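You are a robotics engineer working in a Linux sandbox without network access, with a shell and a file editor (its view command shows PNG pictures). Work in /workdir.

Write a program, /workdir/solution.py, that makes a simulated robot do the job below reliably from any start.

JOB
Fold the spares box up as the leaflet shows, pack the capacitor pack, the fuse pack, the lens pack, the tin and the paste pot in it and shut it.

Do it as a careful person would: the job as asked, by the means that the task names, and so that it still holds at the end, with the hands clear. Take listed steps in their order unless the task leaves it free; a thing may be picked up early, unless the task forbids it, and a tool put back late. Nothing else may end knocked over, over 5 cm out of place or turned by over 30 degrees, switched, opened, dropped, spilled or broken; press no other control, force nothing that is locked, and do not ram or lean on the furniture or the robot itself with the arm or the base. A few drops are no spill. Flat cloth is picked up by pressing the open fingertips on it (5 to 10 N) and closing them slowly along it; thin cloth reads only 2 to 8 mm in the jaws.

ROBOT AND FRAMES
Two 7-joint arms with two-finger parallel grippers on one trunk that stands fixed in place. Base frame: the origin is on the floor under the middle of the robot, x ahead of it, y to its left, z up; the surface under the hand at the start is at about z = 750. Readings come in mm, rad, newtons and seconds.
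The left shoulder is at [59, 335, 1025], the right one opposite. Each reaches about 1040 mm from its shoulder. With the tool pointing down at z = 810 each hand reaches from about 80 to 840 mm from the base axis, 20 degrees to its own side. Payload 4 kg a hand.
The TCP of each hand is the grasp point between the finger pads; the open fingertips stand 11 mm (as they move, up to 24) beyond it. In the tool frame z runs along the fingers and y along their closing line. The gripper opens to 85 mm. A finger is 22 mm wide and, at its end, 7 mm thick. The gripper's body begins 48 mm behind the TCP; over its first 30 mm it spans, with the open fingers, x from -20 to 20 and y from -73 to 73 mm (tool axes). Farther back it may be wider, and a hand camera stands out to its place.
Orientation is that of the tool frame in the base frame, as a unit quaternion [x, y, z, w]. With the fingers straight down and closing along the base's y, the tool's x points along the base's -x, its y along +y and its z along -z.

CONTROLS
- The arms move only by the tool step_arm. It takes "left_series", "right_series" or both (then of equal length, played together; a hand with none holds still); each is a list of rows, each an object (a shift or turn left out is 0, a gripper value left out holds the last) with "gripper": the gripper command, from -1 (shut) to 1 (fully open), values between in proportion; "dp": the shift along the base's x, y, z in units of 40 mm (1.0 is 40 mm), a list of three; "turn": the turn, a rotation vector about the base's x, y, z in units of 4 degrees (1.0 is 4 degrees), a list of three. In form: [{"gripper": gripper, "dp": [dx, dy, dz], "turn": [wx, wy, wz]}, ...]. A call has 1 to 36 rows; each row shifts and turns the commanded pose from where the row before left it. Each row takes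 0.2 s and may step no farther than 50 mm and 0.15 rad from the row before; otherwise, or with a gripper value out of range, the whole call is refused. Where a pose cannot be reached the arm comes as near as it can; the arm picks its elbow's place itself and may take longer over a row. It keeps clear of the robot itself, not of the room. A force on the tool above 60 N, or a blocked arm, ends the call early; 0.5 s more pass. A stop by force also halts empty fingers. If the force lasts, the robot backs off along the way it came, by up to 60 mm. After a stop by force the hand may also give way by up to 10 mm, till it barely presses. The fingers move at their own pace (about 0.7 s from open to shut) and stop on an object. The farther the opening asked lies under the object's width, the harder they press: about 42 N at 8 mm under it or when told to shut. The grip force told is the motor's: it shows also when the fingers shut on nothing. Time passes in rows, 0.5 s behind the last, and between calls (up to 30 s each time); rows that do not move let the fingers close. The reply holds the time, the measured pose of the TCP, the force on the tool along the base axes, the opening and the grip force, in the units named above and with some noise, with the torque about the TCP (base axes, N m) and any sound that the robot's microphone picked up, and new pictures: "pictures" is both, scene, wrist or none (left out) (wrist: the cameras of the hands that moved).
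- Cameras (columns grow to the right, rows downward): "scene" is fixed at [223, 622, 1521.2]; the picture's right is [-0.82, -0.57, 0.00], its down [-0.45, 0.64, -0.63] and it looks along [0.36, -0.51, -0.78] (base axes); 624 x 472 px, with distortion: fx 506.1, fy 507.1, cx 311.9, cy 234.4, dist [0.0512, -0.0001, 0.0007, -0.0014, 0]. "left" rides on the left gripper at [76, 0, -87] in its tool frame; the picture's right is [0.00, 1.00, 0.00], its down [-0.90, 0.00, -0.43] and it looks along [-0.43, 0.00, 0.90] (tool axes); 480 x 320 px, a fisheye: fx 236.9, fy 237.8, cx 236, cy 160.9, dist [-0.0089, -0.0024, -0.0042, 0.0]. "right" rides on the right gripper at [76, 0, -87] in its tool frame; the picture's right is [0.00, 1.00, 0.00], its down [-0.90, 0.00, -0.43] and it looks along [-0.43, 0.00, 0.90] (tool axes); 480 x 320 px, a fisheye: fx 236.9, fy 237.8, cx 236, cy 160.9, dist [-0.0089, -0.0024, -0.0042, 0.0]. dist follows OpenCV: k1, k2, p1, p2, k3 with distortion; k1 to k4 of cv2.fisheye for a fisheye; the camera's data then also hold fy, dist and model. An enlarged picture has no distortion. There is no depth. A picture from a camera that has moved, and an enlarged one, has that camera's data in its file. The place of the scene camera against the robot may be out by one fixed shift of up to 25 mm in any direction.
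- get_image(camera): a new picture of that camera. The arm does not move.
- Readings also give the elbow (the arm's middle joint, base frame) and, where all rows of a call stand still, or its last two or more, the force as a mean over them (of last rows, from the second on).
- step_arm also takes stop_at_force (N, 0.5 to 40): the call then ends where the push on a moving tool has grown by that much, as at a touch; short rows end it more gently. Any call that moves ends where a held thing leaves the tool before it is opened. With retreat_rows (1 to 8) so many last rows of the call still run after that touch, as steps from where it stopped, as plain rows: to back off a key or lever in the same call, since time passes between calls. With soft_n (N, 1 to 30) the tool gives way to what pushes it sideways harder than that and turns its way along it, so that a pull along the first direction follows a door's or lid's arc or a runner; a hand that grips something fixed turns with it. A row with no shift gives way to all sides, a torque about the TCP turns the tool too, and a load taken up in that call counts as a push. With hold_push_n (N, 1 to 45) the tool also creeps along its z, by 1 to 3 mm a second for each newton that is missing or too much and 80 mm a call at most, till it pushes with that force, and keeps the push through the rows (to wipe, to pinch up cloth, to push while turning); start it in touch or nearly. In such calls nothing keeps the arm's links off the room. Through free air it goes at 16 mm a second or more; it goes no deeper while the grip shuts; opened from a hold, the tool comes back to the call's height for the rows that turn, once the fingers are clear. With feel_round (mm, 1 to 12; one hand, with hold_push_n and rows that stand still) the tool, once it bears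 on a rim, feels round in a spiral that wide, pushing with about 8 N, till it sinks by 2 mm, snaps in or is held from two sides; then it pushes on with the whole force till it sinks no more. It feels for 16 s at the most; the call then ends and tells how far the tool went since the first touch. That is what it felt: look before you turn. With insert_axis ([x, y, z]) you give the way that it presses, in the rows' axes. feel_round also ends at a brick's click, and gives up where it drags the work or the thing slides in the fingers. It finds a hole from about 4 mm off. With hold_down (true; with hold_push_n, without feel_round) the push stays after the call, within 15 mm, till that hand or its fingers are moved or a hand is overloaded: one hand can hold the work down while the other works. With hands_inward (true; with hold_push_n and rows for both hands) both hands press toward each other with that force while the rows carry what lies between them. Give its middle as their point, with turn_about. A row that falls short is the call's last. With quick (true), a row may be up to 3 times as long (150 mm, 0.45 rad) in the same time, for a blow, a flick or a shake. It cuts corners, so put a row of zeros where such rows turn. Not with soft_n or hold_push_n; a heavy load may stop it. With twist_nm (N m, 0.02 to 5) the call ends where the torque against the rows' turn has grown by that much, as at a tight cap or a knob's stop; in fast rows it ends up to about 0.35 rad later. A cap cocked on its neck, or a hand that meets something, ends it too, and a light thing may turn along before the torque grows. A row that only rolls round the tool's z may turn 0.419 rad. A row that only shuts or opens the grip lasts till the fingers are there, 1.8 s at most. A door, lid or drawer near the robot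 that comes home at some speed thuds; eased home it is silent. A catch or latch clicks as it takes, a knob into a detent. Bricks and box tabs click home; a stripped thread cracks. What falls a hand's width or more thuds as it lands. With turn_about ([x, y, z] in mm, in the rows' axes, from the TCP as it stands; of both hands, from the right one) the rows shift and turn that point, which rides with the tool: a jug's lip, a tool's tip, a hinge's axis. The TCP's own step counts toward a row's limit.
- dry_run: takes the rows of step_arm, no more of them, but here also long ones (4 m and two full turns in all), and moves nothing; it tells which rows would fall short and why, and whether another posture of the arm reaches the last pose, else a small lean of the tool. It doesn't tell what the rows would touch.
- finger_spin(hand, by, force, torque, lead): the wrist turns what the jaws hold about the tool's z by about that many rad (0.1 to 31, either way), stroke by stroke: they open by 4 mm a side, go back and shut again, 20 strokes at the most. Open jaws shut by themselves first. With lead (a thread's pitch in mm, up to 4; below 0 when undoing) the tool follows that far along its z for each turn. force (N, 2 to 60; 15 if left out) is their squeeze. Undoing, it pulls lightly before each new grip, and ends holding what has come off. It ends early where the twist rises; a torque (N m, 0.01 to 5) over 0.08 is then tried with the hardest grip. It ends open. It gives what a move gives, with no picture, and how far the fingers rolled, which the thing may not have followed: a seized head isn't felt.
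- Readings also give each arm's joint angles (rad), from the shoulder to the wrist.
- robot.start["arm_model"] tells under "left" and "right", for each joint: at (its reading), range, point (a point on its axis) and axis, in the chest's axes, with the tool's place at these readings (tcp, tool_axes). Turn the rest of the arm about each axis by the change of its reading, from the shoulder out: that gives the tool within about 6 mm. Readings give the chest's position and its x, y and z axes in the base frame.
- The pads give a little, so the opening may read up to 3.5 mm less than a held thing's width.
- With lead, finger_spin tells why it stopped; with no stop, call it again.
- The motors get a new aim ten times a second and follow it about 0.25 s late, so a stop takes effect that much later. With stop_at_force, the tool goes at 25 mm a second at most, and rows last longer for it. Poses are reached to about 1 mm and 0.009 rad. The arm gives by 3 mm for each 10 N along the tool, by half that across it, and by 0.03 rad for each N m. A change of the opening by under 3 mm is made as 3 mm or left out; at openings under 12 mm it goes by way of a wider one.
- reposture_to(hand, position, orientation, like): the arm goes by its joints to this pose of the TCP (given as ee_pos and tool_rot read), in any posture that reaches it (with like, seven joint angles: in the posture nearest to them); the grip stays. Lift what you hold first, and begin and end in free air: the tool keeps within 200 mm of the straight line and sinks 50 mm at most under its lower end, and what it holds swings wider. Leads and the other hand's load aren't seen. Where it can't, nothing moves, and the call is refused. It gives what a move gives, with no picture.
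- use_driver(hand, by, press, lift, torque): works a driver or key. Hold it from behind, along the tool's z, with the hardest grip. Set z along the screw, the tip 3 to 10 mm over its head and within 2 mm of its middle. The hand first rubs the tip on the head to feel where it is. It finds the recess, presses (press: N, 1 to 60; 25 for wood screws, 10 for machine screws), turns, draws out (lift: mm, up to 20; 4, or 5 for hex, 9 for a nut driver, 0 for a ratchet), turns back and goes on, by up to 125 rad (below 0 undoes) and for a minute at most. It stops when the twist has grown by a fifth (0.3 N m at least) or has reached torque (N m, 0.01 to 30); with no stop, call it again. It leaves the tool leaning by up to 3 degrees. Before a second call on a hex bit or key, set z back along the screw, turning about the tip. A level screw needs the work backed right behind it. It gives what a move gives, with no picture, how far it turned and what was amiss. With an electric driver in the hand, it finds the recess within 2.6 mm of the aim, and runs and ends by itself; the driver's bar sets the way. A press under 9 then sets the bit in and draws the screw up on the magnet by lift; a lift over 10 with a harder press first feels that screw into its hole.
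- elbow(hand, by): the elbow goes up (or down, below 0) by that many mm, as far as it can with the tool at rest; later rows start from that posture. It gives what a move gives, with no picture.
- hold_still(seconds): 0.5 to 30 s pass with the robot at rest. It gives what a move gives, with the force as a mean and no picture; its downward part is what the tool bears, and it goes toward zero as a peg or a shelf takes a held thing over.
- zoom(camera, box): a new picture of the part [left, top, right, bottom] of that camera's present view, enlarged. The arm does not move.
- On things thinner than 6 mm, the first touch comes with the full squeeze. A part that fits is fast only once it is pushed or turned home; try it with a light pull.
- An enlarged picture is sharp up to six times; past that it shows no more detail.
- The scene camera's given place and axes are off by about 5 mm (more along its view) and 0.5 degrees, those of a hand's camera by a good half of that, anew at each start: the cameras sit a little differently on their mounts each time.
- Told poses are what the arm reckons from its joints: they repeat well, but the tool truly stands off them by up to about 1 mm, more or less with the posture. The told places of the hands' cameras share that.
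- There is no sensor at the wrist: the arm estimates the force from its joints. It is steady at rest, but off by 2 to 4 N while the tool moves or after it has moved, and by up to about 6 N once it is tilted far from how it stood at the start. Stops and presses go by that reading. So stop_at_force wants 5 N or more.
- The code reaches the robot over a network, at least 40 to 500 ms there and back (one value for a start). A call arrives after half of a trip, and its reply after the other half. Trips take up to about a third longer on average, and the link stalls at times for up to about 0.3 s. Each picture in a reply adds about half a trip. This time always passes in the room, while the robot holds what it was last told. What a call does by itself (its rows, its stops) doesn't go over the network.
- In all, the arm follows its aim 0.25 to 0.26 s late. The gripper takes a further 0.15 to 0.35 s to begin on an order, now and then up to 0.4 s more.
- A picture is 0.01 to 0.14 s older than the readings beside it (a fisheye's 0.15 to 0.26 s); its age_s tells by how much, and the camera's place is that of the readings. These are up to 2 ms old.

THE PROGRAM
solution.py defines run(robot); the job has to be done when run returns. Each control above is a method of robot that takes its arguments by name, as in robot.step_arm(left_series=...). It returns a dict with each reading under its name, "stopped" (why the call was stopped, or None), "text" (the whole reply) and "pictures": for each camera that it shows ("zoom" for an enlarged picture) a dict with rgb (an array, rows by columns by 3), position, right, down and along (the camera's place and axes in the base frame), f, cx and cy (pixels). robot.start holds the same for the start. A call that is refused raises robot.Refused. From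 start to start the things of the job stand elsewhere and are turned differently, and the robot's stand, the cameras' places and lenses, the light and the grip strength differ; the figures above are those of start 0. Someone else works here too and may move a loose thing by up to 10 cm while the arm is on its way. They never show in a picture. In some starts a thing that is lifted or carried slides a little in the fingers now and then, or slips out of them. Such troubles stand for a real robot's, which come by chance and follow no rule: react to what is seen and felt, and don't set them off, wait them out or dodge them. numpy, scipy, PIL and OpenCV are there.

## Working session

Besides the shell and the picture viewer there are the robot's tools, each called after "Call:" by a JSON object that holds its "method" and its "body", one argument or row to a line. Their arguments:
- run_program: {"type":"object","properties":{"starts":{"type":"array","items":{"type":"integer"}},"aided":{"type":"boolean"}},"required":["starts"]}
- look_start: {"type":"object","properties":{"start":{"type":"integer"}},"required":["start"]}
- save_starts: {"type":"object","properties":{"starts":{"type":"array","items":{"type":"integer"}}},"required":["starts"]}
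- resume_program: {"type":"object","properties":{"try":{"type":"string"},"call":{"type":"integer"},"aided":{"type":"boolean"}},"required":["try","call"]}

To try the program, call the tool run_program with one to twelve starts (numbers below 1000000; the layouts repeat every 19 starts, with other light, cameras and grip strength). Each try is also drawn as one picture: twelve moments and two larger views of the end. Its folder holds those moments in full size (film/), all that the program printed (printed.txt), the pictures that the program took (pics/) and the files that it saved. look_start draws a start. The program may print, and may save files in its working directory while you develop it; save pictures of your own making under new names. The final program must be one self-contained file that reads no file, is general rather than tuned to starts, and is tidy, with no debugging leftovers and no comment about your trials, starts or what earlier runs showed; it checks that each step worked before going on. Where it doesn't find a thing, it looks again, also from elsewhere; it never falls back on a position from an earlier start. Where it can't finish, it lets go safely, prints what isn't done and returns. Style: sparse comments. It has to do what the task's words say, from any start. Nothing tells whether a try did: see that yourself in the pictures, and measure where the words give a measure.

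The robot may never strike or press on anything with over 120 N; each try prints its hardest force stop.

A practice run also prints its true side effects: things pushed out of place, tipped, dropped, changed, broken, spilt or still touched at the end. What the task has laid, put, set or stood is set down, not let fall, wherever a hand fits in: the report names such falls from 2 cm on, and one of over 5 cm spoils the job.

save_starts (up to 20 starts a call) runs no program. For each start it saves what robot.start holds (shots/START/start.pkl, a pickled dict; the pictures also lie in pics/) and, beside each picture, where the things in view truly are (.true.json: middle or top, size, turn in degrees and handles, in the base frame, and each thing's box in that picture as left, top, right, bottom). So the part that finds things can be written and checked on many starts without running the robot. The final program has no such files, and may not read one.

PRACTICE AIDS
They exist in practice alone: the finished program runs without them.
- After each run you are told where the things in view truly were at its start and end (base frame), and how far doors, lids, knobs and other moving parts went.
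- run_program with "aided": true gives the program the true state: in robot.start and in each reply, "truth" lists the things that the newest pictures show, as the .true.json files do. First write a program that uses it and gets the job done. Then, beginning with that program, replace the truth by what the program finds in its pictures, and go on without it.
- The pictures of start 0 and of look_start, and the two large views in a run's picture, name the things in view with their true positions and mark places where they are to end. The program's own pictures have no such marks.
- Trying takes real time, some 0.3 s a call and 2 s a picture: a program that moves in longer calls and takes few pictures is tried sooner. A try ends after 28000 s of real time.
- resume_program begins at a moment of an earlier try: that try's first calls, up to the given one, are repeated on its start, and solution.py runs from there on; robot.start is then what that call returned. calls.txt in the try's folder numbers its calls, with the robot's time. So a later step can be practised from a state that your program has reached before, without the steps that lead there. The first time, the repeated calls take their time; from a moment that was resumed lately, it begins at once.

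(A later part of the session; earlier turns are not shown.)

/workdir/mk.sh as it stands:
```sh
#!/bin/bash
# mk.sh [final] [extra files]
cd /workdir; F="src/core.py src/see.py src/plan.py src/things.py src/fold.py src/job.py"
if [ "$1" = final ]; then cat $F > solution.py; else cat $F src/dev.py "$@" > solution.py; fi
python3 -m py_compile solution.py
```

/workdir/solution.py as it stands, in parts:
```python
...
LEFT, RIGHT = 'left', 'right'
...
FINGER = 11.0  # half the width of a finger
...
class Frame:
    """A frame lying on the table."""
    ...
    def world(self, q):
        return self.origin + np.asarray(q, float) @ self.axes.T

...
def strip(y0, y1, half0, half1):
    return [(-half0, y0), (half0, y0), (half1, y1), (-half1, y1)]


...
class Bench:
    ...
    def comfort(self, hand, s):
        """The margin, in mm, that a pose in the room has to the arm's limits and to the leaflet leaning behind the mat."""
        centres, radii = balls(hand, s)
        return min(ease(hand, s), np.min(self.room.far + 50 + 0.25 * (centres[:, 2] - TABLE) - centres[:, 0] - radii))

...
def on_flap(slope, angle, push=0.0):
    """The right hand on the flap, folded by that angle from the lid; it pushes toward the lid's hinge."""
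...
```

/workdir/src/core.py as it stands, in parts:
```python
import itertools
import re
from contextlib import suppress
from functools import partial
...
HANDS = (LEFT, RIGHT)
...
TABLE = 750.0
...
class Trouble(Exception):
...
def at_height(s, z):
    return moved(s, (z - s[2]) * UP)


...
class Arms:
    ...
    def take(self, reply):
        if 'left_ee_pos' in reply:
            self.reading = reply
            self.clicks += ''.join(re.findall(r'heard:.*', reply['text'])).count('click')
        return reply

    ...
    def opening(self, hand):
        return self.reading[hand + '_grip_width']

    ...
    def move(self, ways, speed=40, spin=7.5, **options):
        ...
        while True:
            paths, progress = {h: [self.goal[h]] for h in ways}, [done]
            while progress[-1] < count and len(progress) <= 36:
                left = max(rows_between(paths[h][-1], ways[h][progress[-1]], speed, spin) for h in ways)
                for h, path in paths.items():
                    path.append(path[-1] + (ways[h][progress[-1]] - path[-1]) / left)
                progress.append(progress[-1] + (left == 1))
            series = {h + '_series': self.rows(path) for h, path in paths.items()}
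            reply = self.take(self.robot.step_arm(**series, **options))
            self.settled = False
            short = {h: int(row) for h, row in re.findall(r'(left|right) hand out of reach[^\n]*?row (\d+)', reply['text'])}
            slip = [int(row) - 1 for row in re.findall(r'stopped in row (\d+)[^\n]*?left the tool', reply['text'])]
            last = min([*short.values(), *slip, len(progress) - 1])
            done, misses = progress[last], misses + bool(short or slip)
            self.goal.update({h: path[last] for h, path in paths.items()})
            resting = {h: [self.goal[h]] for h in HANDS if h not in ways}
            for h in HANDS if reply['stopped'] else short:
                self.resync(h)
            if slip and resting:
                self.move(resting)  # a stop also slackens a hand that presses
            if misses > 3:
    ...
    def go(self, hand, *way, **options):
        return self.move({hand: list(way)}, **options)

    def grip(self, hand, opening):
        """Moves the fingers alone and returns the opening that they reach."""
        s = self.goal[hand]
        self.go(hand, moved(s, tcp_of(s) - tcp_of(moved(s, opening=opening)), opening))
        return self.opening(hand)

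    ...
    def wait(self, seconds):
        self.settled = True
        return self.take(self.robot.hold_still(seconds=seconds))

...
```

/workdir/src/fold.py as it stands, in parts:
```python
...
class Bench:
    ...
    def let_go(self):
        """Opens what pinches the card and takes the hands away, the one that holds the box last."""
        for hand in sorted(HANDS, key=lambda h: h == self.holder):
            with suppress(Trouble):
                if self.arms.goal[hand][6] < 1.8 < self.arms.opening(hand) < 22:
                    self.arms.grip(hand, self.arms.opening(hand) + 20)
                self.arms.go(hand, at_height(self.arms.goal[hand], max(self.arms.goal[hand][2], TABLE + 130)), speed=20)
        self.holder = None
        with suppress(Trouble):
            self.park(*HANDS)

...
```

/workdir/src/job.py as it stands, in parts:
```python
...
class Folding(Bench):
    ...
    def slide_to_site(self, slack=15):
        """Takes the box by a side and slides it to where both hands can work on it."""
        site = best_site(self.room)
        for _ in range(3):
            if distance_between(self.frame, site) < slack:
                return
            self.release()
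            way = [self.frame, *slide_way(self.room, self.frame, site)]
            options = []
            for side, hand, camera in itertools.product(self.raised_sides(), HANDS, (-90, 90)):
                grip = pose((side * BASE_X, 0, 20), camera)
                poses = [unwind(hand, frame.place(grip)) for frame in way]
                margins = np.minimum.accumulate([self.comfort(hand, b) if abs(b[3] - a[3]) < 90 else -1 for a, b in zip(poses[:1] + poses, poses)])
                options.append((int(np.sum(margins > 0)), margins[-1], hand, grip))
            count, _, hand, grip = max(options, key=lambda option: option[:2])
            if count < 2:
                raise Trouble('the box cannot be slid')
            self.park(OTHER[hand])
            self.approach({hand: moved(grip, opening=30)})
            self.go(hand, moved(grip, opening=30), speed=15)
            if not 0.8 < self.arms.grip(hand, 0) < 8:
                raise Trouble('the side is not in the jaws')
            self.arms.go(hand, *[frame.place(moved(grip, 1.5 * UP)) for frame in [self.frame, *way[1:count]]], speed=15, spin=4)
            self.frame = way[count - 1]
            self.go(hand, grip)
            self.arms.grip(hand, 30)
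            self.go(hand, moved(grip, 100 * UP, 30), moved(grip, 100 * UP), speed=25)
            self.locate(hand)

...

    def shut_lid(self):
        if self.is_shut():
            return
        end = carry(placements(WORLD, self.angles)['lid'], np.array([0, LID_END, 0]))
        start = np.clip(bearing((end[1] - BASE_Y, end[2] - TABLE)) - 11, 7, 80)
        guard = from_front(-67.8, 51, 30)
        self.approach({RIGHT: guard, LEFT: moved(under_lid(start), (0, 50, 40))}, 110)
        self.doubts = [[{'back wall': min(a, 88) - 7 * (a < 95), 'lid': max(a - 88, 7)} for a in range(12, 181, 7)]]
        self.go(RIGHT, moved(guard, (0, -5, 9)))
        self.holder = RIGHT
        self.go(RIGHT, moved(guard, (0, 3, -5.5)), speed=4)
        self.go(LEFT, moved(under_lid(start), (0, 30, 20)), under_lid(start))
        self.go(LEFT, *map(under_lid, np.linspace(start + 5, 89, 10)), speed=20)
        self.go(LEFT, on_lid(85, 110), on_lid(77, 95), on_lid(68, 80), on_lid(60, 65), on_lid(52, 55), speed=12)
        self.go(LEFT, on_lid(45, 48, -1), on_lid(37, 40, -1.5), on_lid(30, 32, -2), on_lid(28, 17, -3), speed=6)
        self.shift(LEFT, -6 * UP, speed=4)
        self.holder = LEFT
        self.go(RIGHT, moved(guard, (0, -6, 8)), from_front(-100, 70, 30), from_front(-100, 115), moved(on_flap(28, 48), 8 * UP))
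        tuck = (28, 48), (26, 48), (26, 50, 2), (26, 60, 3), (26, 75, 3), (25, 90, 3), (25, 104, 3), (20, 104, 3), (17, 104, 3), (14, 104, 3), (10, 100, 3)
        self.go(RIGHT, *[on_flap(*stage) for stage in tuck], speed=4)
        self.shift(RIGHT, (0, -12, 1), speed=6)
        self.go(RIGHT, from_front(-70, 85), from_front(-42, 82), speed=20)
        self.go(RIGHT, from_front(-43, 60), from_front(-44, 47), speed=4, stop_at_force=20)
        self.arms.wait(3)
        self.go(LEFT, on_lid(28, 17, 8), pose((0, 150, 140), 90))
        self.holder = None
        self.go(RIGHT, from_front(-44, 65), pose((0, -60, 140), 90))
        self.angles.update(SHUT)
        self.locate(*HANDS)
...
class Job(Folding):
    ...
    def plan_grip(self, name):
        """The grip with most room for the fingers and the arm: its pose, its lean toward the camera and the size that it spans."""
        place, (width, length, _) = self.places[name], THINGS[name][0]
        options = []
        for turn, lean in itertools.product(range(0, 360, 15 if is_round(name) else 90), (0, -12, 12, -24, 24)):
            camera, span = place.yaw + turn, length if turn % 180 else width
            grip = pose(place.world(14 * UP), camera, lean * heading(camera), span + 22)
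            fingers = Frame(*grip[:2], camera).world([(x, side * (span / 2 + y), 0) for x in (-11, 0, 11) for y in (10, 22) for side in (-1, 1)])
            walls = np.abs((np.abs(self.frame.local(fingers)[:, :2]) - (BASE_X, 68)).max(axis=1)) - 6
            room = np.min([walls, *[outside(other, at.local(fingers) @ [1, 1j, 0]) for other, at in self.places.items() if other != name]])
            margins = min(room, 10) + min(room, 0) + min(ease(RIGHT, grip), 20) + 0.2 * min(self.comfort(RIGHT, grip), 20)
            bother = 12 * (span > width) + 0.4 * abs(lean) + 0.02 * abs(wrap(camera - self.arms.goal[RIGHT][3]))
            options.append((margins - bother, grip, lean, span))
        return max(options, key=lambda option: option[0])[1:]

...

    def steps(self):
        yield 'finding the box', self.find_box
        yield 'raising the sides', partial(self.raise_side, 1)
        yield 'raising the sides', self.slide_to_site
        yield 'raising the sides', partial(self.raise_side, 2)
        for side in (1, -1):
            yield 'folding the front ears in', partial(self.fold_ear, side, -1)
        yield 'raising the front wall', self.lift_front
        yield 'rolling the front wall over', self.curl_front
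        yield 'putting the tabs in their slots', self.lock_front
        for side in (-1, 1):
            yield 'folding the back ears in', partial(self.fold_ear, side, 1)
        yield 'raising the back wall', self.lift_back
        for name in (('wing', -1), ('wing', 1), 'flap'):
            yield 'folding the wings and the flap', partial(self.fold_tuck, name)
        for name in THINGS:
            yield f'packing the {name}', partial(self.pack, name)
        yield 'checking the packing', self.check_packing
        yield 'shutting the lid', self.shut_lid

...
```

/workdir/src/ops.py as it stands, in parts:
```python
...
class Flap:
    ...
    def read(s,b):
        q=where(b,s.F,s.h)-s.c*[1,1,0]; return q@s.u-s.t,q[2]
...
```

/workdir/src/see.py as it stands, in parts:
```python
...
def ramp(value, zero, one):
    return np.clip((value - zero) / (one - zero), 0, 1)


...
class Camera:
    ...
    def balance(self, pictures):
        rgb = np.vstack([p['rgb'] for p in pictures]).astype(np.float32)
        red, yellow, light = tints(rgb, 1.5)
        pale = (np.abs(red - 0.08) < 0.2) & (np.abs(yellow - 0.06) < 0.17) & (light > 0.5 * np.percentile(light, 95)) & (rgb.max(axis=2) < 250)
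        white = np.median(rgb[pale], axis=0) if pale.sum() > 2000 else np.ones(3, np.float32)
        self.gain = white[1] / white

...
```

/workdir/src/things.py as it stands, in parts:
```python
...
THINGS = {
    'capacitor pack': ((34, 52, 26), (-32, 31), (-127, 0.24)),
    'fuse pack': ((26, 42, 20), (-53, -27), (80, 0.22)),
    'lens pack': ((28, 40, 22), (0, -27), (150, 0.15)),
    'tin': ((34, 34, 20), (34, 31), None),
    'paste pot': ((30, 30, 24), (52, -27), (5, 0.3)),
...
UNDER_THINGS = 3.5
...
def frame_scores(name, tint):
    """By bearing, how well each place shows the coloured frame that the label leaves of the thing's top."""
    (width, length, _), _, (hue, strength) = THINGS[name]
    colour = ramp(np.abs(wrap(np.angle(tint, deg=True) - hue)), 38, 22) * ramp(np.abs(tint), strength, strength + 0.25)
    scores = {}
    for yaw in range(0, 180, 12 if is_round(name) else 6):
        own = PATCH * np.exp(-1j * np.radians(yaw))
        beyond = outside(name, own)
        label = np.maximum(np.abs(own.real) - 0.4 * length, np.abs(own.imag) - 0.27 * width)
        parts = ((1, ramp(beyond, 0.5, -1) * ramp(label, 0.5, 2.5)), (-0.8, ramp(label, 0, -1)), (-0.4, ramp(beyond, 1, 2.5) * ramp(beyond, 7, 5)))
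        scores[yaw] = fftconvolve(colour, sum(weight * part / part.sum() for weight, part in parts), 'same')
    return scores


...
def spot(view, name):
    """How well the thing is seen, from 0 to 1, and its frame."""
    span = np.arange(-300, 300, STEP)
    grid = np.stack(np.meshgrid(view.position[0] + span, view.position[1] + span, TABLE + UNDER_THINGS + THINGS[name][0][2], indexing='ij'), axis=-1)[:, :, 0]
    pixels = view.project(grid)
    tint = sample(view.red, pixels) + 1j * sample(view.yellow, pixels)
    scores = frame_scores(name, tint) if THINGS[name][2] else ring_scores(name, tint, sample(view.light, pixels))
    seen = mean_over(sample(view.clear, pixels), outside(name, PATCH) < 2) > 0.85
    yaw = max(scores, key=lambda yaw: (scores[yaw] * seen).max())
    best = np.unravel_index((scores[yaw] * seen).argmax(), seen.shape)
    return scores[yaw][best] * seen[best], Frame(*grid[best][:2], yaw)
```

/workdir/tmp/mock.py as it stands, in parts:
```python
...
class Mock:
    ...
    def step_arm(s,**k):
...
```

```bash
cd /workdir; python3 - <<'E'
def sub(f,a,b):
    s=open(f).read(); assert s.count(a)==1,(f,a,s.count(a)); open(f,'w').write(s.replace(a,b))
sub('src/core.py','''import itertools
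import re
''','''"""Folds the spares box in the leaflet's order, packs the five spares in it and shuts it.

One hand holds the card down while the other works a crease; the hand cameras check each fold against a model of the blank.
Lengths are in mm, angles in degrees.
"""
import itertools
import re
''')
sub('src/core.py','''            reply = self.take(self.robot.step_arm(**series, **options))
''','''            try:
                reply = self.take(self.robot.step_arm(**series, **options))
            except self.robot.Refused as refusal:
                raise Trouble(str(refusal)) from refusal
''')
sub('src/fold.py','''        """Opens what pinches the card and takes the hands away, the one that holds the box last."""
        for hand in sorted(HANDS, key=lambda h: h == self.holder):
            with suppress(Trouble):
                if self.arms.goal[hand][6] < 1.8 < self.arms.opening(hand) < 22:
                    self.arms.grip(hand, self.arms.opening(hand) + 20)
''','''        """Sets down what is carried, frees what is pinched and takes the hands away, the one that holds the box last."""
        self.arms.wait(0.5)
        for hand in sorted(HANDS, key=lambda h: h == self.holder):
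            with suppress(Trouble):
                if self.arms.goal[hand][6] < 1.8 < self.arms.opening(hand):
                    if self.arms.opening(hand) > 22:
                        self.arms.go(hand, at_height(self.arms.goal[hand], TABLE + 6), speed=5, stop_at_force=8)
                    self.arms.grip(hand, min(self.arms.opening(hand) + 20, 85))
''')
E
./mk.sh final; python3 -m pyflakes solution.py 2>&1 | head; python3 - <<'E'
import ast,re,collections
src=open('/workdir/solution.py').read(); t=ast.parse(src)
defs=set()
for n in ast.walk(t):
    if isinstance(n,(ast.FunctionDef,ast.ClassDef)): defs.add(n.name)
    if isinstance(n,ast.Name) and isinstance(n.ctx,ast.Store): defs.add(n.id)
    if isinstance(n,ast.Attribute) and isinstance(n.ctx,ast.Store): defs.add(n.attr)
    if isinstance(n,ast.arg): defs.add(n.arg)
use=collections.Counter([n.id for n in ast.walk(t) if isinstance(n,ast.Name) and isinstance(n.ctx,ast.Load)]+[n.attr for n in ast.walk(t) if isinstance(n,ast.Attribute) and isinstance(n.ctx,ast.Load)])
print('unused',[d for d in defs if not use[d]])
for f in ast.walk(t):
    if isinstance(f,ast.FunctionDef):
        st={n.id for n in ast.walk(f) if isinstance(n,ast.Name) and isinstance(n.ctx,ast.Store)}|{a.arg for a in f.args.args}
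        ld={n.id for n in ast.walk(f) if isinstance(n,ast.Name) and isinstance(n.ctx,ast.Load)}
        if st-ld-{'_'}: print(f.name,st-ld)
L=src.split('\n'); print(len(L),'lines; >140:',[i+1 for i,l in enumerate(L) if len(l)>140]); print([l.strip() for l in L if '#' in l])
E
```

```text
python3.13: No module named pyflakes
unused ['_', 'run']
1511 lines; >140: [447, 766, 783, 1114, 1320, 1375]
['FINGER = 11.0  # half the width of a finger', 'GIVE = 0.6  # mm that a fingertip yields sideways for each newton', '# A hand pose is [fingertip x, y, z, bearing of its camera, lean of the hand along x, y, opening].', "# Balls round a finger: how far out from the tool's axis, how much farther for each mm of opening, how far behind the tip, radius.", 'self.move(resting)  # a stop also slackens a hand that presses', '# ---------------------------------------------------------------- the blank, in its own frame: x along the front, y toward the lid', '# name: parent, a point of the crease, the bearing from the crease into the panel, outline', '# ---------------------------------------------------------------- pictures', 'blocked = cv2.morphologyEx(blocked, cv2.MORPH_CLOSE, cv2.getStructuringElement(cv2.MORPH_ELLIPSE, (15, 15)))  # labels are pale too', '# ---------------------------------------------------------------- where to work', '# ---------------------------------------------------------------- the things to pack', '# name: width, length and height; its place in the box; the hue and least strength of its colour, in the plane of tints', '# ---------------------------------------------------------------- working on the box, with poses in its frame', '# ---------------------------------------------------------------- the job', '# Card springs back by two fifths, so the side is folded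 well over and kept there for a while.', "# The finger rises where the ear's tip passes the slot, so that friction keeps the tip from dropping in.", '# Leaning toward its own shoulder, the hand keeps the elbow from swinging out.', '# The higher the pinch, the sooner the tabs jam on the floor.', '# ---------------------------------------------------------------- packing', "LOW_CARRY, HIGH_CARRY = 40, 60  # heights of a carried thing's underside: over the other things, and over the box's wall"]
```

```bash
cd /workdir; python3 - <<'E'
def sub(f,a,b):
    s=open(f).read(); assert s.count(a)==1,(f,a,s.count(a)); open(f,'w').write(s.replace(a,b))
sub('src/see.py','''        pale = (np.abs(red - 0.08) < 0.2) & (np.abs(yellow - 0.06) < 0.17) & (light > 0.5 * np.percentile(light, 95)) & (rgb.max(axis=2) < 250)
''','''        lit = (light > 0.5 * np.percentile(light, 95)) & (rgb.max(axis=2) < 250)
        pale = lit & (np.abs(red - 0.08) < 0.2) & (np.abs(yellow - 0.06) < 0.17)
''')
sub('src/things.py','''    grid = np.stack(np.meshgrid(view.position[0] + span, view.position[1] + span, TABLE + UNDER_THINGS + THINGS[name][0][2], indexing='ij'), axis=-1)[:, :, 0]
''','''    top = TABLE + UNDER_THINGS + THINGS[name][0][2]
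    grid = np.stack(np.meshgrid(view.position[0] + span, view.position[1] + span, top, indexing='ij'), axis=-1)[:, :, 0]
''')
sub('src/things.py','''        parts = ((1, ramp(beyond, 0.5, -1) * ramp(label, 0.5, 2.5)), (-0.8, ramp(label, 0, -1)), (-0.4, ramp(beyond, 1, 2.5) * ramp(beyond, 7, 5)))
''','''        parts = ((1, ramp(beyond, 0.5, -1) * ramp(label, 0.5, 2.5)), (-0.8, ramp(label, 0, -1)),
                 (-0.4, ramp(beyond, 1, 2.5) * ramp(beyond, 7, 5)))
''')
sub('src/job.py','''        tuck = (28, 48), (26, 48), (26, 50, 2), (26, 60, 3), (26, 75, 3), (25, 90, 3), (25, 104, 3), (20, 104, 3), (17, 104, 3), (14, 104, 3), (10, 100, 3)
        self.go(RIGHT, *[on_flap(*stage) for stage in tuck], speed=4)
''','''        fold = (28, 48), (26, 48), (26, 50, 2), (26, 60, 3), (26, 75, 3), (25, 90, 3), (25, 104, 3)
        lower = (20, 104, 3), (17, 104, 3), (14, 104, 3), (10, 100, 3)
        self.go(RIGHT, *[on_flap(*stage) for stage in fold + lower], speed=4)
''')
sub('src/job.py','''            fingers = Frame(*grip[:2], camera).world([(x, side * (span / 2 + y), 0) for x in (-11, 0, 11) for y in (10, 22) for side in (-1, 1)])
''','''            spots = [(x, side * (span / 2 + y), 0) for x in (-FINGER, 0, FINGER) for y in (10, 22) for side in (-1, 1)]
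            fingers = Frame(*grip[:2], camera).world(spots)
''')
sub('src/job.py','''                margins = np.minimum.accumulate([self.comfort(hand, b) if abs(b[3] - a[3]) < 90 else -1 for a, b in zip(poses[:1] + poses, poses)])
''','''                margins = np.minimum.accumulate([self.comfort(hand, b) if abs(b[3] - a[3]) < 90 else -1
                                                 for a, b in zip(poses[:1] + poses, poses)])
''')
sub('src/job.py','''    def shut_lid(self):
''','''    def shut_lid(self):
        """The left hand swings the lid over and holds it half shut; the right steadies the box, then steers the flap in."""
''')
sub('src/job.py','''    def steps(self):
''','''    def steps(self):
        """Each step does nothing if it is done already, and raises Trouble if it did not work."""
''')
E
./mk.sh final; awk 'length>140{print NR}' solution.py; cp solution.py runs/sol_final1.py; python3 -c "print([s%19 for s in range(500,512)])"
```

```text
[6, 7, 8, 9, 10, 11, 12, 13, 14, 15, 16, 17]
```

Call:
{"method": "run_program", "body": {
  "starts": [500,501,502,503,504,505,506,507,508,509,510,511]
}}

```text
start 500: the program ran to its end; ended at 704 s after 391 calls; force stops 0; side effects: none; picture: runs/056_start500/film.png
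truly, at the start (base frame, mm): spares box middle [476.0, 196.0, 752.0], turned -31.0 degrees; capacitor pack middle [591.0, -153.0, 767.0], turned -105.0 degrees; spares box inside top [477.0, 197.0, 753.0], turned -31.0 degrees; fuse pack middle [431.0, -89.0, 764.0], turned -98.0 degrees; lens pack middle [502.0, -166.0, 765.0], turned -107.0 degrees; tin middle [515.0, -101.0, 764.0], turned -96.0 degrees; paste pot middle [417.0, -156.0, 766.0], turned -96.0 degrees; spares box right side middle [582.0, 131.0, 752.0], turned to -0.0 degrees (shut 90.0, open 0.0); spares box right front ear middle [532.0, 49.0, 752.0], turned to -0.0 degrees (shut 90.0, open 0.0); spares box front wall middle [427.0, 116.0, 752.0], turned to -0.0 degrees (shut 90.0, open 0.0); spares box wall top middle [414.0, 94.0, 752.0], turned to 0.0 degrees (shut 90.0, open 0.0); spares box right back ear middle [631.0, 211.0, 752.0], turned to 0.0 degrees (shut 90.0, open 0.0); spares box back wall middle [526.0, 276.0, 752.0], turned to -0.0 degrees (shut 90.0, open 0.0); spares box inner wall middle [400.0, 72.0, 752.0], turned to 0.0 degrees (shut 90.0, open 0.0); black parts tray middle [508.0, -136.0, 755.0], turned -102.0 degrees; spares box left side middle [370.0, 261.0, 752.0], turned to 0.0 degrees (shut 90.0, open 0.0)
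truly, at the end (base frame, mm): spares box inside top [462.0, 151.0, 753.0], turned -41.0 degrees; black parts tray middle [508.0, -136.0, 755.0], turned -102.0 degrees; spares box left lid wing middle [390.0, 215.0, 780.0], turned to 91.1 degrees (shut 90.0, open 0.0); spares box left side middle [384.0, 215.0, 774.0], turned to 89.8 degrees (shut 90.0, open 0.0); spares box back wall middle [508.0, 204.0, 774.0], turned to 87.1 degrees (shut 90.0, open 0.0); yellow cloth middle [704.0, 522.0, 772.0], its own corners [[594.0, 491.0, 751.0], [718.0, 485.0, 751.0], [748.0, 602.0, 751.0], [675.0, 468.0, 772.0]], 18% lying open; spares box lid middle [465.0, 155.0, 797.0], turned to 92.5 degrees (shut 90.0, open 0.0)
truly, parts that move: spares box right side turns from 90 (shut) to 0 (open) degrees: -0 at the start, -0 to 159.1 on the way, 90.2 at the end; spares box right front ear turns from 90 (shut) to 0 (open) degrees: -0 at the start, -73.2 to 159.4 on the way, 89.6 at the end; spares box front wall turns from 90 (shut) to 0 (open) degrees: -0 at the start, -0 to 90.6 on the way, 89.3 at the end; spares box wall top turns from 90 (shut) to 0 (open) degrees: 0 at the start, 0 to 99.1 on the way, 91.6 at the end; spares box right back ear turns from 90 (shut) to 0 (open) degrees: 0 at the start, -73.1 to 161.7 on the way, 89.4 at the end; spares box back wall turns from 90 (shut) to 0 (open) degrees: -0 at the start, -0.2 to 90.6 on the way, 87.1 at the end; spares box inner wall turns from 90 (shut) to 0 (open) degrees: 0 at the start, 0 to 109.5 on the way, 87.5 at the end; spares box left side turns from 90 (shut) to 0 (open) degrees: 0 at the start, 0 to 156 on the way, 89.8 at the end

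start 501: the program ran to its end; ended at 718 s after 396 calls; force stops 0; side effects: none; picture: runs/056_start501/film.png
truly, at the start (base frame, mm): spares box middle [541.0, 219.0, 752.0], turned -67.0 degrees; capacitor pack middle [548.0, -220.0, 767.0], turned 122.0 degrees; spares box inside top [542.0, 220.0, 753.0], turned -67.0 degrees; fuse pack middle [705.0, -146.0, 764.0], turned 129.0 degrees; lens pack middle [600.0, -145.0, 765.0], turned 120.0 degrees; tin middle [639.0, -200.0, 764.0], turned 131.0 degrees; paste pot middle [665.0, -90.0, 766.0], turned 131.0 degrees; spares box front wall middle [454.0, 183.0, 752.0], turned to -0.0 degrees (shut 90.0, open 0.0); spares box wall top middle [430.0, 173.0, 752.0], turned to 0.0 degrees (shut 90.0, open 0.0); spares box right side middle [588.0, 104.0, 752.0], turned to 0.0 degrees (shut 90.0, open 0.0); spares box right front ear middle [499.0, 67.0, 752.0], turned to -0.0 degrees (shut 90.0, open 0.0); spares box inner wall middle [406.0, 163.0, 752.0], turned to 0.0 degrees (shut 90.0, open 0.0); spares box back wall middle [628.0, 255.0, 752.0], turned to 0.0 degrees (shut 90.0, open 0.0); spares box right back ear middle [675.0, 141.0, 752.0], turned to 0.0 degrees (shut 90.0, open 0.0); spares box left side middle [493.0, 334.0, 752.0], turned to 0.0 degrees (shut 90.0, open 0.0); spares box left front ear middle [404.0, 296.0, 752.0], turned to -0.0 degrees (shut 90.0, open 0.0)
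truly, at the end (base frame, mm): spares box inside top [480.0, 93.0, 753.0], turned -20.0 degrees; black parts tray middle [618.0, -170.0, 755.0], turned 125.0 degrees; spares box back wall middle [505.0, 160.0, 774.0], turned to 87.1 degrees (shut 90.0, open 0.0); spares box left lid wing middle [390.0, 129.0, 780.0], turned to 91.9 degrees (shut 90.0, open 0.0); spares box wall top middle [456.0, 27.0, 797.0], turned to 87.7 degrees (shut 90.0, open 0.0); spares box left side middle [384.0, 126.0, 774.0], turned to 90.3 degrees (shut 90.0, open 0.0); yellow cloth middle [754.0, 572.0, 772.0], its own corners [[644.0, 541.0, 751.0], [767.0, 536.0, 751.0], [798.0, 653.0, 751.0], [725.0, 518.0, 772.0]], 18% lying open; spares box front wall middle [455.0, 24.0, 774.0], turned to 89.4 degrees (shut 90.0, open 0.0)
truly, parts that move: spares box front wall turns from 90 (shut) to 0 (open) degrees: -0 at the start, -0 to 90.6 on the way, 89.4 at the end; spares box wall top turns from 90 (shut) to 0 (open) degrees: 0 at the start, 0 to 99 on the way, 87.7 at the end; spares box right side turns from 90 (shut) to 0 (open) degrees: 0 at the start, 0 to 159.2 on the way, 90.3 at the end; spares box right front ear turns from 90 (shut) to 0 (open) degrees: -0 at the start, -73.5 to 156.8 on the way, 89.6 at the end; spares box inner wall turns from 90 (shut) to 0 (open) degrees: 0 at the start, 0 to 109 on the way, 92.4 at the end; spares box back wall turns from 90 (shut) to 0 (open) degrees: 0 at the start, -0.3 to 90.6 on the way, 87.1 at the end; spares box right back ear turns from 90 (shut) to 0 (open) degrees: 0 at the start, -73.5 to 161.7 on the way, 89.3 at the end; spares box left side turns from 90 (shut) to 0 (open) degrees: 0 at the start, 0 to 158.3 on the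 way, 90.3 at the end

start 502: the program ran to its end; ended at 687 s after 393 calls; force stops 0; side effects: none; picture: runs/056_start502/film.png
truly, at the start (base frame, mm): spares box middle [543.0, 195.0, 752.0], turned -102.0 degrees; capacitor pack middle [461.0, -104.0, 767.0], turned 93.0 degrees; spares box inside top [545.0, 195.0, 753.0], turned -102.0 degrees; fuse pack middle [634.0, -116.0, 764.0], turned 100.0 degrees; lens pack middle [542.0, -63.0, 765.0], turned 91.0 degrees; tin middle [550.0, -130.0, 764.0], turned 102.0 degrees; paste pot middle [626.0, -47.0, 766.0], turned 102.0 degrees; spares box front wall middle [451.0, 214.0, 752.0], turned to -0.0 degrees (shut 90.0, open 0.0); spares box wall top middle [426.0, 220.0, 752.0], turned to -0.0 degrees (shut 90.0, open 0.0); black parts tray middle [546.0, -94.0, 755.0], turned 96.0 degrees; spares box inner wall middle [401.0, 225.0, 752.0], turned to 0.0 degrees (shut 90.0, open 0.0); spares box right side middle [518.0, 74.0, 752.0], turned to 0.0 degrees (shut 90.0, open 0.0); spares box back wall middle [636.0, 176.0, 752.0], turned to -0.0 degrees (shut 90.0, open 0.0); spares box left side middle [569.0, 317.0, 752.0], turned to 0.0 degrees (shut 90.0, open 0.0); spares box right front ear middle [423.0, 94.0, 752.0], turned to -0.0 degrees (shut 90.0, open 0.0); spares box left front ear middle [474.0, 336.0, 752.0], turned to -0.0 degrees (shut 90.0, open 0.0)
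truly, at the end (base frame, mm): spares box inside top [458.0, 157.0, 753.0], turned -16.0 degrees; spares box back wall middle [478.0, 225.0, 774.0], turned to 87.1 degrees (shut 90.0, open 0.0); black parts tray middle [547.0, -96.0, 755.0], turned 96.0 degrees; spares box left lid wing middle [366.0, 187.0, 780.0], turned to 89.5 degrees (shut 90.0, open 0.0); spares box left side middle [360.0, 184.0, 774.0], turned to 89.7 degrees (shut 90.0, open 0.0); spares box lid middle [460.0, 162.0, 797.0], turned to 92.5 degrees (shut 90.0, open 0.0); yellow cloth middle [754.0, 572.0, 772.0], its own corners [[644.0, 541.0, 751.0], [767.0, 536.0, 751.0], [798.0, 653.0, 751.0], [725.0, 518.0, 772.0]], 18% lying open
truly, parts that move: spares box front wall turns from 90 (shut) to 0 (open) degrees: -0 at the start, -0 to 90.6 on the way, 89.4 at the end; spares box wall top turns from 90 (shut) to 0 (open) degrees: -0 at the start, -0 to 99 on the way, 93 at the end; spares box inner wall turns from 90 (shut) to 0 (open) degrees: 0 at the start, 0 to 108.6 on the way, 86.1 at the end; spares box right side turns from 90 (shut) to 0 (open) degrees: 0 at the start, 0 to 159.1 on the way, 89.7 at the end; spares box back wall turns from 90 (shut) to 0 (open) degrees: -0 at the start, -0.6 to 90.6 on the way, 87.1 at the end; spares box left side turns from 90 (shut) to 0 (open) degrees: 0 at the start, 0 to 159 on the way, 89.7 at the end; spares box right front ear turns from 90 (shut) to 0 (open) degrees: -0 at the start, -73.1 to 159.5 on the way, 89.6 at the end; spares box left front ear turns from 90 (shut) to 0 (open) degrees: -0 at the start, -72.9 to 160.4 on the way, 89.6 at the end

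start 503: the program ran to its end; ended at 819 s after 396 calls; force stops 0; side effects: none; picture: runs/056_start503/film.png
truly, at the start (base frame, mm): spares box middle [425.0, 140.0, 752.0], turned -33.0 degrees; capacitor pack middle [446.0, -188.0, 767.0], turned -65.0 degrees; spares box inside top [426.0, 142.0, 753.0], turned -33.0 degrees; fuse pack middle [281.0, -240.0, 764.0], turned -58.0 degrees; lens pack middle [385.0, -255.0, 765.0], turned -67.0 degrees; tin middle [354.0, -196.0, 764.0], turned -56.0 degrees; paste pot middle [313.0, -301.0, 766.0], turned -56.0 degrees; spares box right side middle [528.0, 72.0, 752.0], turned to -0.0 degrees (shut 90.0, open 0.0); spares box right back ear middle [580.0, 150.0, 752.0], turned to 0.0 degrees (shut 90.0, open 0.0); spares box right front ear middle [475.0, -9.0, 752.0], turned to -0.0 degrees (shut 90.0, open 0.0); spares box back wall middle [477.0, 219.0, 752.0], turned to -0.0 degrees (shut 90.0, open 0.0); spares box front wall middle [373.0, 62.0, 752.0], turned to -0.0 degrees (shut 90.0, open 0.0); spares box right lid wing middle [622.0, 233.0, 752.0], turned to 0.0 degrees (shut 90.0, open 0.0); spares box wall top middle [358.0, 40.0, 752.0], turned to -0.0 degrees (shut 90.0, open 0.0); spares box inner wall middle [344.0, 19.0, 752.0], turned to 0.0 degrees (shut 90.0, open 0.0); spares box lid middle [526.0, 293.0, 752.0], turned to -0.0 degrees (shut 90.0, open 0.0)
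truly, at the end (base frame, mm): spares box inside top [472.0, 94.0, 753.0], turned -16.0 degrees; black parts tray middle [371.0, -228.0, 755.0], turned -62.0 degrees; yellow cloth middle [654.0, 472.0, 772.0], its own corners [[544.0, 441.0, 751.0], [668.0, 435.0, 751.0], [698.0, 552.0, 751.0], [625.0, 418.0, 772.0]], 18% lying open; spares box back wall middle [491.0, 162.0, 774.0], turned to 87.1 degrees (shut 90.0, open 0.0); spares box wall top middle [453.0, 26.0, 797.0], turned to 87.1 degrees (shut 90.0, open 0.0); spares box left side middle [374.0, 120.0, 774.0], turned to 91.2 degrees (shut 90.0, open 0.0); spares box front wall middle [452.0, 23.0, 774.0], turned to 89.3 degrees (shut 90.0, open 0.0)
truly, parts that move: spares box right side turns from 90 (shut) to 0 (open) degrees: -0 at the start, -0 to 159.6 on the way, 90.8 at the end; spares box right back ear turns from 90 (shut) to 0 (open) degrees: 0 at the start, -74.9 to 162.6 on the way, 89.4 at the end; spares box right front ear turns from 90 (shut) to 0 (open) degrees: -0 at the start, -74.9 to 156.7 on the way, 89.6 at the end; spares box back wall turns from 90 (shut) to 0 (open) degrees: -0 at the start, -0.3 to 90.6 on the way, 87.1 at the end; spares box front wall turns from 90 (shut) to 0 (open) degrees: -0 at the start, -0 to 90.6 on the way, 89.3 at the end; spares box right lid wing turns from 90 (shut) to 0 (open) degrees: 0 at the start, 0 to 153.6 on the way, 89.8 at the end; spares box wall top turns from 90 (shut) to 0 (open) degrees: -0 at the start, -0 to 99.3 on the way, 87.1 at the end; spares box inner wall turns from 90 (shut) to 0 (open) degrees: 0 at the start, 0 to 108.8 on the way, 92 at the end

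start 504: the program ran to its end; ended at 796 s after 396 calls; force stops 0; side effects: none; picture: runs/056_start504/film.png
truly, at the start (base frame, mm): spares box middle [509.0, 153.0, 752.0], turned -91.0 degrees; capacitor pack middle [701.0, -226.0, 767.0], turned -133.0 degrees; spares box inside top [511.0, 153.0, 753.0], turned -91.0 degrees; fuse pack middle [591.0, -93.0, 764.0], turned -126.0 degrees; lens pack middle [616.0, -195.0, 765.0], turned -135.0 degrees; tin middle [659.0, -144.0, 764.0], turned -124.0 degrees; paste pot middle [546.0, -145.0, 766.0], turned -124.0 degrees; spares box back wall middle [604.0, 152.0, 752.0], turned to -0.0 degrees (shut 90.0, open 0.0); spares box left side middle [511.0, 277.0, 752.0], turned to 0.0 degrees (shut 90.0, open 0.0); spares box front wall middle [415.0, 155.0, 752.0], turned to -0.0 degrees (shut 90.0, open 0.0); spares box wall top middle [389.0, 155.0, 752.0], turned to -0.0 degrees (shut 90.0, open 0.0); spares box left back ear middle [605.0, 276.0, 752.0], turned to 0.0 degrees (shut 90.0, open 0.0); spares box left front ear middle [414.0, 279.0, 752.0], turned to -0.0 degrees (shut 90.0, open 0.0); spares box inner wall middle [364.0, 155.0, 752.0], turned to -0.0 degrees (shut 90.0, open 0.0); spares box right side middle [508.0, 29.0, 752.0], turned to 0.0 degrees (shut 90.0, open 0.0); spares box right back ear middle [601.0, 28.0, 752.0], turned to 0.0 degrees (shut 90.0, open 0.0)
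truly, at the end (base frame, mm): spares box inside top [505.0, 120.0, 753.0], turned -15.0 degrees; black parts tray middle [636.0, -172.0, 755.0], turned -130.0 degrees; spares box back wall middle [524.0, 189.0, 774.0], turned to 87.2 degrees (shut 90.0, open 0.0); spares box left lid wing middle [414.0, 148.0, 779.0], turned to 93.8 degrees (shut 90.0, open 0.0); spares box left side middle [407.0, 145.0, 774.0], turned to 90.4 degrees (shut 90.0, open 0.0); spares box lid middle [507.0, 126.0, 796.0], turned to 93.4 degrees (shut 90.0, open 0.0)
truly, parts that move: spares box back wall turns from 90 (shut) to 0 (open) degrees: -0 at the start, -0 to 90.6 on the way, 87.2 at the end; spares box left side turns from 90 (shut) to 0 (open) degrees: 0 at the start, 0 to 159.1 on the way, 90.4 at the end; spares box front wall turns from 90 (shut) to 0 (open) degrees: -0 at the start, -0 to 90.6 on the way, 89.4 at the end; spares box wall top turns from 90 (shut) to 0 (open) degrees: -0 at the start, -0 to 99.6 on the way, 93.5 at the end; spares box left back ear turns from 90 (shut) to 0 (open) degrees: 0 at the start, -73.2 to 160.9 on the way, 89.4 at the end; spares box left front ear turns from 90 (shut) to 0 (open) degrees: -0 at the start, -73.3 to 151.6 on the way, 89.6 at the end; spares box inner wall turns from 90 (shut) to 0 (open) degrees: -0 at the start, -0 to 109.2 on the way, 85.6 at the end; spares box right side turns from 90 (shut) to 0 (open) degrees: 0 at the start, 0 to 158.9 on the way, 90.3 at the end

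start 505: the program ran to its end; ended at 665 s after 394 calls; force stops 0; side effects: none; picture: runs/056_start505/film.png
truly, at the start (base frame, mm): spares box middle [546.0, 248.0, 752.0], turned 14.0 degrees; capacitor pack middle [478.0, -234.0, 767.0], turned -176.0 degrees; spares box inside top [546.0, 250.0, 753.0], turned 14.0 degrees; fuse pack middle [489.0, -62.0, 764.0], turned -169.0 degrees; lens pack middle [438.0, -153.0, 765.0], turned -178.0 degrees; tin middle [504.0, -146.0, 764.0], turned -167.0 degrees; paste pot middle [421.0, -70.0, 766.0], turned -167.0 degrees; black parts tray middle [468.0, -150.0, 755.0], turned -173.0 degrees; spares box front wall middle [568.0, 156.0, 752.0], turned to -0.0 degrees (shut 90.0, open 0.0); spares box wall top middle [574.0, 131.0, 752.0], turned to 0.0 degrees (shut 90.0, open 0.0); spares box left front ear middle [448.0, 125.0, 752.0], turned to -0.0 degrees (shut 90.0, open 0.0); spares box left side middle [425.0, 219.0, 752.0], turned to -0.0 degrees (shut 90.0, open 0.0); spares box inner wall middle [580.0, 107.0, 752.0], turned to 0.0 degrees (shut 90.0, open 0.0); spares box back wall middle [524.0, 340.0, 752.0], turned to 0.0 degrees (shut 90.0, open 0.0); spares box left back ear middle [404.0, 310.0, 752.0], turned to 0.0 degrees (shut 90.0, open 0.0); spares box right front ear middle [689.0, 183.0, 752.0], turned to 0.0 degrees (shut 90.0, open 0.0)
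truly, at the end (base frame, mm): spares box inside top [448.0, 173.0, 753.0], turned -41.0 degrees; black parts tray middle [468.0, -150.0, 755.0], turned -173.0 degrees; spares box left lid wing middle [376.0, 237.0, 780.0], turned to 92.8 degrees (shut 90.0, open 0.0); spares box left side middle [369.0, 238.0, 774.0], turned to 89.1 degrees (shut 90.0, open 0.0); spares box back wall middle [494.0, 227.0, 774.0], turned to 87.1 degrees (shut 90.0, open 0.0); spares box lid middle [451.0, 177.0, 797.0], turned to 92.3 degrees (shut 90.0, open 0.0); yellow cloth middle [704.0, 572.0, 772.0], its own corners [[594.0, 541.0, 751.0], [718.0, 535.0, 751.0], [748.0, 652.0, 751.0], [675.0, 518.0, 772.0]], 18% lying open; spares box wall top middle [402.0, 119.0, 797.0], turned to 87.5 degrees (shut 90.0, open 0.0); spares box lid flap middle [407.0, 126.0, 780.0], turned to 86.9 degrees (shut 90.0, open 0.0); spares box inner wall middle [405.0, 122.0, 775.0], turned to 91.7 degrees (shut 90.0, open 0.0); spares box front wall middle [400.0, 117.0, 774.0], turned to 89.3 degrees (shut 90.0, open 0.0)
truly, parts that move: spares box front wall turns from 90 (shut) to 0 (open) degrees: -0 at the start, -0 to 90.6 on the way, 89.3 at the end; spares box wall top turns from 90 (shut) to 0 (open) degrees: 0 at the start, 0 to 98.6 on the way, 87.5 at the end; spares box left front ear turns from 90 (shut) to 0 (open) degrees: -0 at the start, -64 to 158.3 on the way, 89.6 at the end; spares box left side turns from 90 (shut) to 0 (open) degrees: -0 at the start, -0 to 156.2 on the way, 89.1 at the end; spares box inner wall turns from 90 (shut) to 0 (open) degrees: 0 at the start, 0 to 108.7 on the way, 91.7 at the end; spares box back wall turns from 90 (shut) to 0 (open) degrees: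 0 at the start, -0.1 to 90.6 on the way, 87.1 at the end; spares box left back ear turns from 90 (shut) to 0 (open) degrees: 0 at the start, -63.9 to 160.1 on the way, 89.3 at the end; spares box right front ear turns from 90 (shut) to 0 (open) degrees: 0 at the start, -74.3 to 157.7 on the way, 89.6 at the end

start 506: the program ran to its end; ended at 714 s after 390 calls; force stops 0; side effects: none; picture: runs/056_start506/film.png
truly, at the start (base frame, mm): spares box middle [528.0, 170.0, 752.0], turned 108.0 degrees; capacitor pack middle [535.0, -264.0, 767.0], turned 172.0 degrees; spares box inside top [527.0, 169.0, 753.0], turned 108.0 degrees; fuse pack middle [580.0, -98.0, 764.0], turned 179.0 degrees; lens pack middle [511.0, -177.0, 765.0], turned 170.0 degrees; tin middle [578.0, -183.0, 764.0], turned -179.0 degrees; paste pot middle [512.0, -92.0, 766.0], turned -179.0 degrees; spares box back wall middle [439.0, 140.0, 752.0], turned to -0.0 degrees (shut 90.0, open 0.0); spares box lid middle [354.0, 112.0, 752.0], turned to -0.0 degrees (shut 90.0, open 0.0); spares box right back ear middle [400.0, 258.0, 752.0], turned to 0.0 degrees (shut 90.0, open 0.0); black parts tray middle [542.0, -180.0, 755.0], turned 175.0 degrees; spares box right lid wing middle [316.0, 219.0, 752.0], turned to 0.0 degrees (shut 90.0, open 0.0); spares box left back ear middle [478.0, 22.0, 752.0], turned to 0.0 degrees (shut 90.0, open 0.0); spares box right side middle [489.0, 287.0, 752.0], turned to 0.0 degrees (shut 90.0, open 0.0); spares box left lid wing middle [387.0, 3.0, 752.0], turned to 0.0 degrees (shut 90.0, open 0.0); spares box left side middle [567.0, 52.0, 752.0], turned to 0.0 degrees (shut 90.0, open 0.0)
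truly, at the end (base frame, mm): spares box inside top [457.0, 143.0, 753.0], turned -40.0 degrees; black parts tray middle [542.0, -180.0, 755.0], turned 175.0 degrees; spares box left back ear middle [441.0, 244.0, 774.0], turned to 89.3 degrees (shut 90.0, open 0.0); spares box left lid wing middle [384.0, 207.0, 780.0], turned to 92.9 degrees (shut 90.0, open 0.0); spares box left side middle [377.0, 207.0, 774.0], turned to 89.5 degrees (shut 90.0, open 0.0); yellow cloth middle [704.0, 522.0, 772.0], its own corners [[594.0, 491.0, 751.0], [717.0, 486.0, 751.0], [748.0, 603.0, 751.0], [675.0, 468.0, 772.0]], 18% lying open; spares box back wall middle [502.0, 198.0, 774.0], turned to 87.1 degrees (shut 90.0, open 0.0); spares box lid middle [460.0, 148.0, 797.0], turned to 92.5 degrees (shut 90.0, open 0.0)
truly, parts that move: spares box back wall turns from 90 (shut) to 0 (open) degrees: -0 at the start, -0.5 to 90.6 on the way, 87.1 at the end; spares box lid turns from 90 (shut) to 0 (open) degrees: -0 at the start, -0 to 92.5 on the way, 92.5 at the end; spares box right back ear turns from 90 (shut) to 0 (open) degrees: 0 at the start, -70 to 161.8 on the way, 89.4 at the end; spares box right lid wing turns from 90 (shut) to 0 (open) degrees: 0 at the start, 0 to 152.7 on the way, 88.4 at the end; spares box left back ear turns from 90 (shut) to 0 (open) degrees: 0 at the start, -73.5 to 159.3 on the way, 89.3 at the end; spares box right side turns from 90 (shut) to 0 (open) degrees: 0 at the start, 0 to 158 on the way, 90.2 at the end; spares box left lid wing turns from 90 (shut) to 0 (open) degrees: 0 at the start, 0 to 160.8 on the way, 92.9 at the end; spares box left side turns from 90 (shut) to 0 (open) degrees: 0 at the start, 0 to 159.2 on the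 way, 89.5 at the end

start 507: the program ran to its end; ended at 748 s after 392 calls; force stops 0; side effects: none; picture: runs/056_start507/film.png
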